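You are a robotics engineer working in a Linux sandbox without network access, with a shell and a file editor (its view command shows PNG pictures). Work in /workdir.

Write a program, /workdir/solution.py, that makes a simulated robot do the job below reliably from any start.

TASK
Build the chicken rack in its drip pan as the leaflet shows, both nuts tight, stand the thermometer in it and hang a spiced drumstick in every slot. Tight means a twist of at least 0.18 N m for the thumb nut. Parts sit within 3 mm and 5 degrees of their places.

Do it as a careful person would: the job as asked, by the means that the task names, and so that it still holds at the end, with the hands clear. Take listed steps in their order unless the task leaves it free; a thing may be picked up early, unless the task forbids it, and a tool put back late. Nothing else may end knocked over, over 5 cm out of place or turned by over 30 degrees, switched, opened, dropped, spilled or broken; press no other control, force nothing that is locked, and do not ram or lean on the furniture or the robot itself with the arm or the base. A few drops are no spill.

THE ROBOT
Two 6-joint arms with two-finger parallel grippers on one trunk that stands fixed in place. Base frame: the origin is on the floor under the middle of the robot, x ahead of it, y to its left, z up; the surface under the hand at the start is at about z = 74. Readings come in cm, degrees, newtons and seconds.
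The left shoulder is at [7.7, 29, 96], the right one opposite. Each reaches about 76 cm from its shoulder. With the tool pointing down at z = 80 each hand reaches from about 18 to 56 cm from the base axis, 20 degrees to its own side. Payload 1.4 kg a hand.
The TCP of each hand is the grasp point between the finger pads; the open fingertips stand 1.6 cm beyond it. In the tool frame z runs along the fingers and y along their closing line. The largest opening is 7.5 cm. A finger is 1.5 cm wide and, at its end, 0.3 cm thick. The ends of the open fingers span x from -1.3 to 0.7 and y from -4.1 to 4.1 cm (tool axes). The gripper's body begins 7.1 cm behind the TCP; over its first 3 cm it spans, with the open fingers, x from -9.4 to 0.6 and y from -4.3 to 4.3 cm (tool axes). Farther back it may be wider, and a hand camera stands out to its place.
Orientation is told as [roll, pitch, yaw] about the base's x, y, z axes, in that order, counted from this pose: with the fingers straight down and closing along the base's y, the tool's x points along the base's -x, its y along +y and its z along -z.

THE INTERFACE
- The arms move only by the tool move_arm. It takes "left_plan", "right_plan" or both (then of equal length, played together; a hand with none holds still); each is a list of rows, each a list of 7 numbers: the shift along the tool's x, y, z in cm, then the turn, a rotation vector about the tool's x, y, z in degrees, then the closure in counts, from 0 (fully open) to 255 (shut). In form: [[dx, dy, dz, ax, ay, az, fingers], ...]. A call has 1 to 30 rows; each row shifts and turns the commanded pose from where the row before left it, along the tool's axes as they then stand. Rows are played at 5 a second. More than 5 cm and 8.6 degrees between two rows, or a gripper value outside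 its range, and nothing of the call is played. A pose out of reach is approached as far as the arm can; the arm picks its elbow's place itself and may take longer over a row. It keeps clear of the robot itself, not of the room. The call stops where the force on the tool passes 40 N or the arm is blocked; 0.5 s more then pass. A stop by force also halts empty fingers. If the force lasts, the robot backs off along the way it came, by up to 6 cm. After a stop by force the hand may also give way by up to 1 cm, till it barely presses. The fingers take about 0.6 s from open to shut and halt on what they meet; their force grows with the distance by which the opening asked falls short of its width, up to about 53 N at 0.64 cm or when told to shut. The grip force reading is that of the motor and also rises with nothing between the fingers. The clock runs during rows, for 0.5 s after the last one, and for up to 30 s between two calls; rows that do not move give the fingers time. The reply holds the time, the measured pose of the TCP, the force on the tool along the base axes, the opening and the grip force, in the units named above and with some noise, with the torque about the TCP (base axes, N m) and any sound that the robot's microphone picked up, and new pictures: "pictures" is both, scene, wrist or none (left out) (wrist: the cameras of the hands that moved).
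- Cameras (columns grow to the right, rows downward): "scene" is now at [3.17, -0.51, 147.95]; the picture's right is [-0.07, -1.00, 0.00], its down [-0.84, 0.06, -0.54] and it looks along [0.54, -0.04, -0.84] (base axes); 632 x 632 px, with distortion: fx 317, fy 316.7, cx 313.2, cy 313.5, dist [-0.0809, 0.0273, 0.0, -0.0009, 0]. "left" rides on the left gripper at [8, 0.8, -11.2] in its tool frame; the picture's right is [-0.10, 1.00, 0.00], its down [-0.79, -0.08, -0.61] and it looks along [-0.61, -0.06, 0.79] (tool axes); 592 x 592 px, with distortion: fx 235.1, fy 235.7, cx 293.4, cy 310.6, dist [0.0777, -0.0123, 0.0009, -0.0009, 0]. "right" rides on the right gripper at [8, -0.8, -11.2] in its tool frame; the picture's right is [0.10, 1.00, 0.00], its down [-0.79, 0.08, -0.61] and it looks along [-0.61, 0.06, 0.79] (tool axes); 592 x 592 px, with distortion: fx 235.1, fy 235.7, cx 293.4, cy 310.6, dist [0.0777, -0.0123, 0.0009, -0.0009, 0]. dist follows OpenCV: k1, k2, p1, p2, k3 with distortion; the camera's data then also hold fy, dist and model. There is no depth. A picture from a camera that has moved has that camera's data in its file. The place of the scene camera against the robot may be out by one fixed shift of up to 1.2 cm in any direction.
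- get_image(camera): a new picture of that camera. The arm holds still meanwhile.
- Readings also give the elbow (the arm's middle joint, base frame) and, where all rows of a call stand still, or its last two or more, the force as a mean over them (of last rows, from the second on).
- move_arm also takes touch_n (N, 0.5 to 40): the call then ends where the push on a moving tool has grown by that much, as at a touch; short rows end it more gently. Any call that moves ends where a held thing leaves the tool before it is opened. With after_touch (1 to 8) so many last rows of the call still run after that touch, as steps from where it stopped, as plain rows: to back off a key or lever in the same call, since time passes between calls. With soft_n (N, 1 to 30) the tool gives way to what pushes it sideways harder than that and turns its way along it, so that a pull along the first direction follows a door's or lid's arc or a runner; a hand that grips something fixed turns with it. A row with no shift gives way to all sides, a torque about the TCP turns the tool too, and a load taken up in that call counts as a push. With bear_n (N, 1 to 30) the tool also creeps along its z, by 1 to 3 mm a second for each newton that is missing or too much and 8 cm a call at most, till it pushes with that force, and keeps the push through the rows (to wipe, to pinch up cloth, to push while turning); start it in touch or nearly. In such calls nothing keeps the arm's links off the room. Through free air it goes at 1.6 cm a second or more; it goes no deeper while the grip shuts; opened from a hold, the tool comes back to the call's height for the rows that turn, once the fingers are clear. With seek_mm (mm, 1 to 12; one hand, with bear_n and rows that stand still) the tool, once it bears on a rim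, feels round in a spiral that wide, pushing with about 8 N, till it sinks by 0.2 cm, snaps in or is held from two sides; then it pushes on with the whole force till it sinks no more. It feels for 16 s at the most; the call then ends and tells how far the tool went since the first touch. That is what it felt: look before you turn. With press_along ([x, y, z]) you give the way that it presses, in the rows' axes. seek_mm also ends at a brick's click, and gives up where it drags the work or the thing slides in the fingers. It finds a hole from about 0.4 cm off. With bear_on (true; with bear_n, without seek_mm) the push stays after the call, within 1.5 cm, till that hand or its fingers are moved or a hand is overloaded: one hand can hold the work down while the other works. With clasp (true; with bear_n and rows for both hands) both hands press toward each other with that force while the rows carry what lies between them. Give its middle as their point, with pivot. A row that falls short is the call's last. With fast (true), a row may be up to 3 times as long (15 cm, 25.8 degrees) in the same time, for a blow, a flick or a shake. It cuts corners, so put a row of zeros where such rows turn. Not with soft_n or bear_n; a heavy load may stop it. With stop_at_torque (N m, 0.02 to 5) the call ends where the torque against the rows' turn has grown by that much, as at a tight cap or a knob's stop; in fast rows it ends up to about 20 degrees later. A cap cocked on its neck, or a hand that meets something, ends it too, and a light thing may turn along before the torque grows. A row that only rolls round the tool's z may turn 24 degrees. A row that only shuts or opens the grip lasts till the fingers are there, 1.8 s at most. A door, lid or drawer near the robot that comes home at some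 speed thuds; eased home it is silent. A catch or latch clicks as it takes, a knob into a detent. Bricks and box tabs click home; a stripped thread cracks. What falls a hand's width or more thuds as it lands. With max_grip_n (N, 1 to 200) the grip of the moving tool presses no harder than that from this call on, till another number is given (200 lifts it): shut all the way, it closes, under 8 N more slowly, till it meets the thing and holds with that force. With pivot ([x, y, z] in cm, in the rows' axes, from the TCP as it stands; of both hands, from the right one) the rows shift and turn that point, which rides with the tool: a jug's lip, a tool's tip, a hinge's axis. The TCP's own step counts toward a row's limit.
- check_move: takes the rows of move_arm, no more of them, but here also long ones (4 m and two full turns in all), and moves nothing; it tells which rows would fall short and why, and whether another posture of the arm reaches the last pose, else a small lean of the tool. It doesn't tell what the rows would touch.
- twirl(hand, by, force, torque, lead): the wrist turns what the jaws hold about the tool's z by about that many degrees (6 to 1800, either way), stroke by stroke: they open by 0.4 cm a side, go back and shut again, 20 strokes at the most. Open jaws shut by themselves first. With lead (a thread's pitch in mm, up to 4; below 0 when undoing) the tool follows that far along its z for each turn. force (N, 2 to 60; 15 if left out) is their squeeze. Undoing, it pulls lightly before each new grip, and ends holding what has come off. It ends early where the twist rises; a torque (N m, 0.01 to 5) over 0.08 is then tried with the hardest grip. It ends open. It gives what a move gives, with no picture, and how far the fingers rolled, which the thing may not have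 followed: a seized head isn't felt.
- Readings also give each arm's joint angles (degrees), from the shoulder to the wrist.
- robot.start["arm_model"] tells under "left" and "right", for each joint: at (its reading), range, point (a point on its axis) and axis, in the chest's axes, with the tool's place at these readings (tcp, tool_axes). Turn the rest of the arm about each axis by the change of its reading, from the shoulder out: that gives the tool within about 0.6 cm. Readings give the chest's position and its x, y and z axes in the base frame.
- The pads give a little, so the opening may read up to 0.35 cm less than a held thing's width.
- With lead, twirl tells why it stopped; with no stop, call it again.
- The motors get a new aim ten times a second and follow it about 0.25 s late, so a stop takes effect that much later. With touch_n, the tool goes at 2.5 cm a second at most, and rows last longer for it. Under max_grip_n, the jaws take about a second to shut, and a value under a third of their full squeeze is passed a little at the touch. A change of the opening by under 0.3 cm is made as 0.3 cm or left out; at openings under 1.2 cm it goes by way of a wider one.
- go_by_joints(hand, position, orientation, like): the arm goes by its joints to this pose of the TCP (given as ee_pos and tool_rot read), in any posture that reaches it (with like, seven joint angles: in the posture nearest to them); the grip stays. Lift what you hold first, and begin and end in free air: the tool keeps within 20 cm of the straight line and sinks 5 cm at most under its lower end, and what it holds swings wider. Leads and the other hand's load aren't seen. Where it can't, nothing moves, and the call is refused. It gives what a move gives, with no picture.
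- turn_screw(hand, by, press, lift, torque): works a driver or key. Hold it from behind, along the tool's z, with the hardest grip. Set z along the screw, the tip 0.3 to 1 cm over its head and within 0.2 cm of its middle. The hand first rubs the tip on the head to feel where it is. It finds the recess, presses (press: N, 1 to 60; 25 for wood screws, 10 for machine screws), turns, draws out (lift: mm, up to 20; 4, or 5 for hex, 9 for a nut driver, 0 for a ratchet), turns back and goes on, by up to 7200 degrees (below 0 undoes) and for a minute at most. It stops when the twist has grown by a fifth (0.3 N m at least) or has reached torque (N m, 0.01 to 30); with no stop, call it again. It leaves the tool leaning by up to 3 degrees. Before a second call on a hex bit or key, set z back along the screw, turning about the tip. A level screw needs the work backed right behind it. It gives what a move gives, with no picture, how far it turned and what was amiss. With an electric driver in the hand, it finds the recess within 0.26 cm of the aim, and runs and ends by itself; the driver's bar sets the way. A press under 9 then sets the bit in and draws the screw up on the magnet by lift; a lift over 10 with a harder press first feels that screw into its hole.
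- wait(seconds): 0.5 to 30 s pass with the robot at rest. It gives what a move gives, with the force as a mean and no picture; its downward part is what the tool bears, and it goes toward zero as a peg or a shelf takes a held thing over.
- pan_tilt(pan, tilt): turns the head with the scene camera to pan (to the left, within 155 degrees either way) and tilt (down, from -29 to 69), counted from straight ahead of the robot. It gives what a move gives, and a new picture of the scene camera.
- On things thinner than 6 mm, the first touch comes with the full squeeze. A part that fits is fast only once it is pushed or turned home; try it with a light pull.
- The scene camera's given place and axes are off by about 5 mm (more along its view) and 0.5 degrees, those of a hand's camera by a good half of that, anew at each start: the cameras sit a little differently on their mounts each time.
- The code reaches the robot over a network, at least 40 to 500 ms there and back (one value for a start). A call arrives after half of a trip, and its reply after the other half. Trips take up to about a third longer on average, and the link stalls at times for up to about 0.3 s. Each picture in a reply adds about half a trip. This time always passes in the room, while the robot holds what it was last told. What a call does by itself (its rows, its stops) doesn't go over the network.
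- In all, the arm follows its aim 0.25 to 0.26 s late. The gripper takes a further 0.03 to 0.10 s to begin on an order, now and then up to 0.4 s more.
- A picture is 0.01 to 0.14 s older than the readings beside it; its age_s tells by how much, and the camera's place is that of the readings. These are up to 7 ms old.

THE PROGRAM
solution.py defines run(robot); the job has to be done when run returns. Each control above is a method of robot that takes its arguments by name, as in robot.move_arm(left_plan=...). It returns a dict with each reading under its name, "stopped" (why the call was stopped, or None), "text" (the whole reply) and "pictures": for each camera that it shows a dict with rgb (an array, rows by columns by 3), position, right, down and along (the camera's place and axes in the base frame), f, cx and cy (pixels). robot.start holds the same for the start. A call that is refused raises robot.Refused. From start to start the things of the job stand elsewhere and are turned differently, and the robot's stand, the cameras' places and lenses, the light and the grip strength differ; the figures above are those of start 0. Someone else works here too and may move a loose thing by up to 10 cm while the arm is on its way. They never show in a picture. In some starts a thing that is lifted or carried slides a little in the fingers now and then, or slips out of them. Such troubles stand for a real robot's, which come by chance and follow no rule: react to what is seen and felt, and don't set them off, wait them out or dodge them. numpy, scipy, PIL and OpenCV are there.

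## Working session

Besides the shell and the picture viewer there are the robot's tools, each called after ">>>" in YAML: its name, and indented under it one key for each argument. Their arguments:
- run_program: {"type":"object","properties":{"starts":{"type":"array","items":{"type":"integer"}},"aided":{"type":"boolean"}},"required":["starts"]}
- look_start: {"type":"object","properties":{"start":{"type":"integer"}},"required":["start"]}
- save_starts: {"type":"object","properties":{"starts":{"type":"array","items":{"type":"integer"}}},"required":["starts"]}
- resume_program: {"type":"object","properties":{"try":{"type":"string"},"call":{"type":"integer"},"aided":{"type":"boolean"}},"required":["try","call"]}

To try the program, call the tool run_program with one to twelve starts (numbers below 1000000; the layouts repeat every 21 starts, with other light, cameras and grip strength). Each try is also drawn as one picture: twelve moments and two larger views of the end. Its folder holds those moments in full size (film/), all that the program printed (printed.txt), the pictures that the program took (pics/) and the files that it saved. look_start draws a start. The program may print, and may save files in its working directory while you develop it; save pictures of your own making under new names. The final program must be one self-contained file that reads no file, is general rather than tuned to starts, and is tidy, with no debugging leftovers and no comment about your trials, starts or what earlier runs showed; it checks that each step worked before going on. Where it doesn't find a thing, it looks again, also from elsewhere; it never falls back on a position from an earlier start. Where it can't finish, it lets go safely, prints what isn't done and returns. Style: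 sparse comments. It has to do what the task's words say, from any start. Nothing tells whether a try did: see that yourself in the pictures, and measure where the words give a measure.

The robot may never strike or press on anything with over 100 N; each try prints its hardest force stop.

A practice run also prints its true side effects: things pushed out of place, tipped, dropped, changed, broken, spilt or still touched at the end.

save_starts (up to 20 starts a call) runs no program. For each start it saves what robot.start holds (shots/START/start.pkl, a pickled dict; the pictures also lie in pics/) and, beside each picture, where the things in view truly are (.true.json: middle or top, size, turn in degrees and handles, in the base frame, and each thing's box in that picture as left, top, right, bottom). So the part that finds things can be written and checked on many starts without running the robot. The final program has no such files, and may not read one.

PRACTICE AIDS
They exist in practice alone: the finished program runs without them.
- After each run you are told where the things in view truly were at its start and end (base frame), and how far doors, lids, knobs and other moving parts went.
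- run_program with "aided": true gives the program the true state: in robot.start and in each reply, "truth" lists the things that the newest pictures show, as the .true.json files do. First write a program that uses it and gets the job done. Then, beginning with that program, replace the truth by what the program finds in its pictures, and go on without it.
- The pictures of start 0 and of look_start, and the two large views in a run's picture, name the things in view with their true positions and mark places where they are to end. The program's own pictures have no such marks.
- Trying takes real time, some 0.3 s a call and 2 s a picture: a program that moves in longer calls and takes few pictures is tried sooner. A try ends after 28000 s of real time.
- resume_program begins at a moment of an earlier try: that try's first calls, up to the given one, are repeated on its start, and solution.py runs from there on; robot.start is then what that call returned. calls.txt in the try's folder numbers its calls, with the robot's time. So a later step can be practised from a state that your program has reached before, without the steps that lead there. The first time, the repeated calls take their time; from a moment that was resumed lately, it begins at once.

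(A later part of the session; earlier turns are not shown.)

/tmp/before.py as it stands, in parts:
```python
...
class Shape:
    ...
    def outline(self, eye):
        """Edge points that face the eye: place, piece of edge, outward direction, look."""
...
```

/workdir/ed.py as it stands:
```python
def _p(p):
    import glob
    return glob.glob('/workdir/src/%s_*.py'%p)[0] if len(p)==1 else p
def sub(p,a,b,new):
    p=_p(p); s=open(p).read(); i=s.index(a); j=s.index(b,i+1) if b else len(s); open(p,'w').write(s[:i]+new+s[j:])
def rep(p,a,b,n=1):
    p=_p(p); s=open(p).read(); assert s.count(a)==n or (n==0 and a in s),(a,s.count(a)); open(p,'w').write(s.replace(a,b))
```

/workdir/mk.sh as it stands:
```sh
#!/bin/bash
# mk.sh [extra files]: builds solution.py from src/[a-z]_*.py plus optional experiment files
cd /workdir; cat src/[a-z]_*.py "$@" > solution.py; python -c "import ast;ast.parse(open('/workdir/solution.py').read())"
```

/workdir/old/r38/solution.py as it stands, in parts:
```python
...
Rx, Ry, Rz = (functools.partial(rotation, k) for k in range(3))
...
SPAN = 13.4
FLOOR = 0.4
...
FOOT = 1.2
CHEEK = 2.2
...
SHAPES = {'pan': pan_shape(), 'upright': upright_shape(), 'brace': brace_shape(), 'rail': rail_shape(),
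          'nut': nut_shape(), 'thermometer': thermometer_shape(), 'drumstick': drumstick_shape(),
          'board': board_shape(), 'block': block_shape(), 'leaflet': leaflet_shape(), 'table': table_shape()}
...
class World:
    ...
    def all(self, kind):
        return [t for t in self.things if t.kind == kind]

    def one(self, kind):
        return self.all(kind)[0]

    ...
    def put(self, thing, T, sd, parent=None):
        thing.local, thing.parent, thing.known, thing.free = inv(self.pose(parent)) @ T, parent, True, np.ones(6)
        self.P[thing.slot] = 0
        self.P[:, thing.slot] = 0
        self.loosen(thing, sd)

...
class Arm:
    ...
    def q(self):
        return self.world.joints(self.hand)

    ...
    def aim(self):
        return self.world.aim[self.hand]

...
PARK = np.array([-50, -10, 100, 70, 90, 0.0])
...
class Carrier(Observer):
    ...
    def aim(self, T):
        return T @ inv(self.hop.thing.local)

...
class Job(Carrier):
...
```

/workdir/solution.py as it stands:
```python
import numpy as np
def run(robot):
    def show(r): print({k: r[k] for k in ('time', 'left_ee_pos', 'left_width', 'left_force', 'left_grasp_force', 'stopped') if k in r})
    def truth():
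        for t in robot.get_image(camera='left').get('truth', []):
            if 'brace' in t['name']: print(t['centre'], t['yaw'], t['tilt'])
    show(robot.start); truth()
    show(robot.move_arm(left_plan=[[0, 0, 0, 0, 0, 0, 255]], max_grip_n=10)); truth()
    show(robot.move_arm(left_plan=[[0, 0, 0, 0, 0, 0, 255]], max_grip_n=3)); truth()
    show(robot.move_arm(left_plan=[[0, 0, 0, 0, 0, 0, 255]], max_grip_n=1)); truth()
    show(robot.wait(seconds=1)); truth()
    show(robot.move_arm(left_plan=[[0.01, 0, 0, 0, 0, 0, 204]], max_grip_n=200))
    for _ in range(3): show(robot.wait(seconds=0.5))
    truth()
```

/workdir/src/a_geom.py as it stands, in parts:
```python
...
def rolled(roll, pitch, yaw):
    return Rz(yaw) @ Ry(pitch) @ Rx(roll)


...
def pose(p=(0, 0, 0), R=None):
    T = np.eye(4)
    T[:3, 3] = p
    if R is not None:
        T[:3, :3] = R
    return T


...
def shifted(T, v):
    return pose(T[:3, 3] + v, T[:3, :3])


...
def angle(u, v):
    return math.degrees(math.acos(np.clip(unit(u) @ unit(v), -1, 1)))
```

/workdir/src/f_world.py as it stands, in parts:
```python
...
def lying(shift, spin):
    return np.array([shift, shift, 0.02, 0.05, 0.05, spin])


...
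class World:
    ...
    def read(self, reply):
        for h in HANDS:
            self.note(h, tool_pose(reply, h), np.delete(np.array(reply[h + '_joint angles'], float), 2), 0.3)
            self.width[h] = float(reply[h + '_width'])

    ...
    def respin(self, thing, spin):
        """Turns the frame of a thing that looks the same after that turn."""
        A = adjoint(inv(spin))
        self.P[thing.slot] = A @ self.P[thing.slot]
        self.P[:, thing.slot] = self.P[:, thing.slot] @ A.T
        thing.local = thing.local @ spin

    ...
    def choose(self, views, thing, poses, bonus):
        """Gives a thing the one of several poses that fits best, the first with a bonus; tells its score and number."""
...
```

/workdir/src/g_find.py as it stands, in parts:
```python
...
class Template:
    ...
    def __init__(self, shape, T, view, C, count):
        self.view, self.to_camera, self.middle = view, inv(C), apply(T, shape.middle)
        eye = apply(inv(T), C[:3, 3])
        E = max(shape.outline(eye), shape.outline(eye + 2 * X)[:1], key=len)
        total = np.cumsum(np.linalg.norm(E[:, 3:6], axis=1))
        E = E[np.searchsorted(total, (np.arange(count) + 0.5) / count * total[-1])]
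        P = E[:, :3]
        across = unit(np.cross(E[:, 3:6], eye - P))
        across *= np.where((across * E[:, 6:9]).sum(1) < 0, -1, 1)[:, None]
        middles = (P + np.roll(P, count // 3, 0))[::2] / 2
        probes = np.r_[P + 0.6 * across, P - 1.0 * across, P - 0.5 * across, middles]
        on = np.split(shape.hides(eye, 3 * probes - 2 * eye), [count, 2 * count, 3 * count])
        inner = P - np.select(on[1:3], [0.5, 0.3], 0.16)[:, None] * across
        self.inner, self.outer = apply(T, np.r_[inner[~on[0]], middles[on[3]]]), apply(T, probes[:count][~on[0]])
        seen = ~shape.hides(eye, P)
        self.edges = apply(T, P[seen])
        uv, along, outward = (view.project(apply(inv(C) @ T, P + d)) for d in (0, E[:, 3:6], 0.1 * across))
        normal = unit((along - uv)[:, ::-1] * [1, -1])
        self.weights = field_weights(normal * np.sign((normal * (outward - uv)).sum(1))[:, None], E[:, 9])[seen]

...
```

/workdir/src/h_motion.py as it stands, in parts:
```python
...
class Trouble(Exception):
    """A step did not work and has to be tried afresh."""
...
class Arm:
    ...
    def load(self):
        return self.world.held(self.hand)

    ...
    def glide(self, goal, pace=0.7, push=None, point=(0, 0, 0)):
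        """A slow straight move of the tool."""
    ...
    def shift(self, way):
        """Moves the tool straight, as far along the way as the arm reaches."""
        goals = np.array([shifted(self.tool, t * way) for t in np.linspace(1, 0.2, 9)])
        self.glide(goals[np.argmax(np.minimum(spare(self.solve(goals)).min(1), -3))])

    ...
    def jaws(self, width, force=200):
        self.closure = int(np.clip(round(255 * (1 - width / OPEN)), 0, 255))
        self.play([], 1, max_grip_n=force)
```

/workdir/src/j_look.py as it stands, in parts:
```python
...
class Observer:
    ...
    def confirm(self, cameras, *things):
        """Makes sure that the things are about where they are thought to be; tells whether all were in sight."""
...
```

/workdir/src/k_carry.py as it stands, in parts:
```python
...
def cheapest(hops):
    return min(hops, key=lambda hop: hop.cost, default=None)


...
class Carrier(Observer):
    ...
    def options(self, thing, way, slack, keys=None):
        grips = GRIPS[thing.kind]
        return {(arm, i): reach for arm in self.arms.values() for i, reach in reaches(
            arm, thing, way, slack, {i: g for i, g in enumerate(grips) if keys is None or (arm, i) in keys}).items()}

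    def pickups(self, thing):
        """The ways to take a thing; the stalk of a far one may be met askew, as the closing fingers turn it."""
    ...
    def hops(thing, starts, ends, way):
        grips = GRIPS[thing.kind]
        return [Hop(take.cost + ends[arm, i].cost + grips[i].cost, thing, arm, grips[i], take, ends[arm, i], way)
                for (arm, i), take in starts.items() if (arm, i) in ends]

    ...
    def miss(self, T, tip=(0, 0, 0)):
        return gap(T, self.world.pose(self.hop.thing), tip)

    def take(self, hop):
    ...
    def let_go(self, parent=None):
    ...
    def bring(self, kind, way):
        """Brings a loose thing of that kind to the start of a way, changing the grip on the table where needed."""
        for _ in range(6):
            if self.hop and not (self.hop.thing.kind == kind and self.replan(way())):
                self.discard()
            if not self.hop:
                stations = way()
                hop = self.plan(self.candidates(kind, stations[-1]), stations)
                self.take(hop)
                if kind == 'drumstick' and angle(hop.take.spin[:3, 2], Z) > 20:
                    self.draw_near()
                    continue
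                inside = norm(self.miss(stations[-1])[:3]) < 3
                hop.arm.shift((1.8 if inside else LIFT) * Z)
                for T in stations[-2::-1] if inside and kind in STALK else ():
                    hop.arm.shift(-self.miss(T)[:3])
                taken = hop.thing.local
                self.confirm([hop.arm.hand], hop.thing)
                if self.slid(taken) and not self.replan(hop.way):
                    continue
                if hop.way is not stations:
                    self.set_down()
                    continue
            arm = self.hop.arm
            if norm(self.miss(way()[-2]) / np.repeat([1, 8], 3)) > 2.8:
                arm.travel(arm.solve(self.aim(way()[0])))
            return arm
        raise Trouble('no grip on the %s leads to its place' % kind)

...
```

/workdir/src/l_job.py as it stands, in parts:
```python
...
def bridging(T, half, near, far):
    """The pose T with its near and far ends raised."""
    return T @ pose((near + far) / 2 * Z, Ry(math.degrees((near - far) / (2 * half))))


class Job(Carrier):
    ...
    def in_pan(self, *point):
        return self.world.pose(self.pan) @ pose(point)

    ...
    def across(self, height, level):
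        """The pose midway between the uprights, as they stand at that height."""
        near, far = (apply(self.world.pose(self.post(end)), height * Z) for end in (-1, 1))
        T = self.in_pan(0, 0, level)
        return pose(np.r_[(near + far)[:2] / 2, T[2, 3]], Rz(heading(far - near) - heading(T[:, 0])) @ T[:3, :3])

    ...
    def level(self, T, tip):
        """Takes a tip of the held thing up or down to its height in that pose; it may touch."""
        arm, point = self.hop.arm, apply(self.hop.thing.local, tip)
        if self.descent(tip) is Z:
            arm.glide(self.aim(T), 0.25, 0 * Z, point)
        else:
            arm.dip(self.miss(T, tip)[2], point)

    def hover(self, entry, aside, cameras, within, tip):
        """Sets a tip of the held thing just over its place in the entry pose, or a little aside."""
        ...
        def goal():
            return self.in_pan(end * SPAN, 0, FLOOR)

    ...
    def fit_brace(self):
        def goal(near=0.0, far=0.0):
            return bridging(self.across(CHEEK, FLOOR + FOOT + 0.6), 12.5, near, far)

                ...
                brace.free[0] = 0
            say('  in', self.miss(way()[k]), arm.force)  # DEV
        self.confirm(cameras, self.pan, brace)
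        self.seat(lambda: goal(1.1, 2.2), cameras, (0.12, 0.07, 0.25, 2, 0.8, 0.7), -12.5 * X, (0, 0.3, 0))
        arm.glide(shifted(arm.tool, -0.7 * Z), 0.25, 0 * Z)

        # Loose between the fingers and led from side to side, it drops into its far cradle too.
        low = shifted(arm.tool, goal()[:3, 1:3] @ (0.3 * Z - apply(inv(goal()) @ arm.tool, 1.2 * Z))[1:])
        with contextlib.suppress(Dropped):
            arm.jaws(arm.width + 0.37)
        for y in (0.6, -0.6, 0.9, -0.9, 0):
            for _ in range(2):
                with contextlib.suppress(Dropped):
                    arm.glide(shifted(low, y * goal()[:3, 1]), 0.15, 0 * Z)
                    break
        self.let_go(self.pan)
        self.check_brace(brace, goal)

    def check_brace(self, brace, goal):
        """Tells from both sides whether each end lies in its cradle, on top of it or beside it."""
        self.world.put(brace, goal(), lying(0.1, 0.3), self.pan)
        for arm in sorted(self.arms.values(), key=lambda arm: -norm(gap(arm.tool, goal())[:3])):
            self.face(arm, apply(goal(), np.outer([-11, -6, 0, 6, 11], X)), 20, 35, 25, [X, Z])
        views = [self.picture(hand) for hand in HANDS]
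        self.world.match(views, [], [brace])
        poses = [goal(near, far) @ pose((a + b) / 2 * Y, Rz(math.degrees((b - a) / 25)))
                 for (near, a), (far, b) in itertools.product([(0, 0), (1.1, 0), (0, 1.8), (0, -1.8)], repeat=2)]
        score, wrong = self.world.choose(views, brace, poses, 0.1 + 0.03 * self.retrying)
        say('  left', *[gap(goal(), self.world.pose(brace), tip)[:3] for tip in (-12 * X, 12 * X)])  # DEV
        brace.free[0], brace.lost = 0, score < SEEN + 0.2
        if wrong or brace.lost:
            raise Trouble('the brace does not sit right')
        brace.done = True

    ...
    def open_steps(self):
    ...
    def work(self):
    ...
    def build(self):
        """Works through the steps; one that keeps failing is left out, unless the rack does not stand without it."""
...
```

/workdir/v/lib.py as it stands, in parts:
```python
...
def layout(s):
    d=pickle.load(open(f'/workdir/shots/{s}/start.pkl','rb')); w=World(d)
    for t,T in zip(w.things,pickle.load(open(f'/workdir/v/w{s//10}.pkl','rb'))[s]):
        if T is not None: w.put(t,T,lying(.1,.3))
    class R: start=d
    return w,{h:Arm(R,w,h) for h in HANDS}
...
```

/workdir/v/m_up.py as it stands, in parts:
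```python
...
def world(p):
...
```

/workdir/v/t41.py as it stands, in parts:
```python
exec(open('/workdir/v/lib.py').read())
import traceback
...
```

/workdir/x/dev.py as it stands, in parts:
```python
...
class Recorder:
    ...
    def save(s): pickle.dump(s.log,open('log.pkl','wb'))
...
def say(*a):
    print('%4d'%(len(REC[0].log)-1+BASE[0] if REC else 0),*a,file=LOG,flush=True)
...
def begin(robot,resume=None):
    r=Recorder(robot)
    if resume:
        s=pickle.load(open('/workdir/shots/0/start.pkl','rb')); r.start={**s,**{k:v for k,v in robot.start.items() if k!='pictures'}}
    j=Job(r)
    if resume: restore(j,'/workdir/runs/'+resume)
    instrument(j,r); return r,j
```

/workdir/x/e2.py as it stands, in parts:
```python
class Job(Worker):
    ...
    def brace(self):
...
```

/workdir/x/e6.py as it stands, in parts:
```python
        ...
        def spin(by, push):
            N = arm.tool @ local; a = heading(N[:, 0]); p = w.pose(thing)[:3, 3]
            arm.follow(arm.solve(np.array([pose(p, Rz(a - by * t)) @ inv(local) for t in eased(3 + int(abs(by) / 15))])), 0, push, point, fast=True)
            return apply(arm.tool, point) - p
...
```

```bash
cd /workdir && python - <<'E'
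exec(open('ed.py').read())
rep('g',"shape.outline(eye + 2 * X)[:1]","shape.outline(99 * (X + Z))[:1]")
rep('l',"""        with contextlib.suppress(Dropped):
            arm.jaws(arm.width + 0.37)
""","""        with contextlib.suppress(Dropped):
            arm.jaws(0, 3)  # from a hard grip the jaws would spring wide enough for it to roll
        with contextlib.suppress(Dropped):
            arm.jaws(1.53)
""")
rep('l','''"""Tells from both sides whether each end lies in its cradle, on top of it or beside it."""''','''"""Tells from both sides whether each end lies in its cradle, on it or beside it, or whether it has rolled."""''')
rep('l',"""        score, wrong = self.world.choose(""","""        poses += [goal(0.65, 0.65) @ pose(R=Rx(roll)) for roll in (45, -45)]
        score, wrong = self.world.choose(""")
rep('k',"""                    hop.arm.shift(-self.miss(T)[:3])
""","""                    hop.arm.shift(-self.miss(T)[:3])
                if inside and kind == 'brace' and hop.way is stations:
                    hop.arm.glide(self.aim(stations[-2]), point=hop.thing.local[:3, 3])
""")
E
cat > x/brace.py <<'E'

def run(robot):
    r, j = begin(robot); t0=time.time(); w=j.world
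    steps=j.steps; j.steps=lambda: itertools.islice(steps(),3); j.looked_over=True
    seat=j.seat; modes=[]; sign=1 if int(robot.start['left_ee_pos'][0]*100)%2 else -1
    def tru(tag):
        T=r.last.get('truth') or []; b=[t for t in T if 'brace' in t['name']]
        s='%s z%.1f t%d'%(tag,b[0]['centre'][2]-76.2,b[0]['tilt']) if b else tag+' ?'
        say('TRUE',s); print(s,end='; ')
    def seat2(entry,cameras,within,tip=(0,0,0),*a,**k):
        if j.hop.thing.kind!='brace' or not modes: return seat(entry,cameras,within,tip,*a,**k)
        mode=modes.pop(); arm=j.hop.arm; aside=sign*(.27 if mode=='level' else -.33)*entry()[:3,1]
        j.hover(entry,aside,cameras,within,tip)
        for _ in range(2): j.level(shifted(entry(),aside-0.55*Z),tip)
        j.confirm(cameras,j.pan,j.hop.thing); tru(mode)
        if mode=='diamond':
            arm.glide(shifted(arm.tool,-0.5*Z),0.25,0*Z); brace=j.let_go(j.pan)
            j.check_brace(brace,lambda near=0.,far=0.: bridging(j.across(CHEEK,FLOOR+FOOT+.6),12.5,near,far))
            raise Trouble('no diamond')
    j.seat=seat2; cb=j.check_brace
    def cb2(b,g):
        try: cb(b,g)
        finally: tru('checked roll %d ok %d'%(angle(w.pose(b)[:3,2],Z),b.done))
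    j.check_brace=cb2
    try:
        modes.append('level'); j.work()
        if not j.open_steps():
            b=w.one('brace'); b.done=False; modes.append('diamond'); j.build()
    except Exception: say(traceback.format_exc()); print(traceback.format_exc()[-100:])
    say('END',list(j.open_steps()),'sim',j.arms['right'].reply['time'],'wall',time.time()-t0); print('open:',len(j.open_steps()))
    r.save()
E
./mk.sh x/dev.py x/brace.py
cat > v/t42.py <<'E'
exec(open('/workdir/v/lib.py').read())
for k,s in SHAPES.items(): print(k,len(s.outline(99*(X+Z))),end=' ')
for s in (2,6,0,13,7):
    w,arms=layout(s)
    class R: start=pickle.load(open('/workdir/shots/%d/start.pkl'%s,'rb'))
    j=Job(R); j.world=w; j.arms=arms; j.pan=w.one('pan')
    if j.pan.local[0,0]<0: w.respin(j.pan,pose(R=Rz(180)))
    if j.pan.local[0,3]>47: j.pan.local[0,3]=45
    for a in arms.values(): w.q[a.hand]=PARK.copy()
    for t,x in zip(w.all('upright'),(-1,1)): w.put(t,j.in_pan(x*SPAN,0,FLOOR),lying(.1,.1),j.pan)
    G=j.in_pan(0,0,FLOOR+FOOT+.6); b=w.one('brace'); w.put(b,G@pose(.65*Z,Rx(45)),lying(.1,.1),j.pan)
    way=[G@T for T in [pose((x-12.85,0,2),Rz(a)@Ry(-13))@pose(12.85*X) for x,a in ((1.8,10),(.13,8),(.13,0))]+[pose(1.8*Z),pose()]]
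    ends=j.options(b,way,1.0); starts=j.pickups(b); H=j.hops(b,starts,ends,way); h=cheapest(H)
    print('\n',s,len(ends),len(starts),len(H),h and (h.arm.hand,round(h.cost,1),h.take.opening,(w.pose(b)@h.take.spin@h.grip.pose)[:3].T),end='')
E
v/py v/t42.py
```

```text
pan 450 upright 264 brace 180 rail 579 nut 88 thermometer 82 drumstick 56 board 136 block 72 leaflet 0 table 216 
 2 20 307 20 ('right', np.float64(5.8), np.float64(2.8), array([[-0.9 ,  0.32, -0.29],
       [ 0.02,  0.71,  0.71],
       [ 0.43,  0.63, -0.65],
       [44.12, -6.37, 77.63]]))
 6 20 329 20 ('right', np.float64(5.8), np.float64(2.8), array([[-0.94,  0.16, -0.29],
       [-0.1 ,  0.7 ,  0.71],
       [ 0.31,  0.7 , -0.65],
       [49.01, -1.7 , 77.63]]))
 0 20 331 20 ('right', np.float64(5.8), np.float64(2.8), array([[-0.9 ,  0.32, -0.29],
       [ 0.02,  0.71,  0.71],
       [ 0.43,  0.63, -0.65],
       [50.52, -5.77, 77.63]]))
 13 20 335 20 ('right', np.float64(5.8), np.float64(2.8), array([[-0.91,  0.29, -0.29],
       [ 0.  ,  0.71,  0.71],
       [ 0.41,  0.65, -0.65],
       [50.55, -4.08, 77.63]]))
 7 20 325 20 ('left', np.float64(5.8), np.float64(2.8), array([[-0.86, -0.41, -0.29],
       [-0.1 ,  0.7 , -0.71],
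       [ 0.49, -0.58, -0.65],
       [46.39, -0.65, 77.63]]))
```

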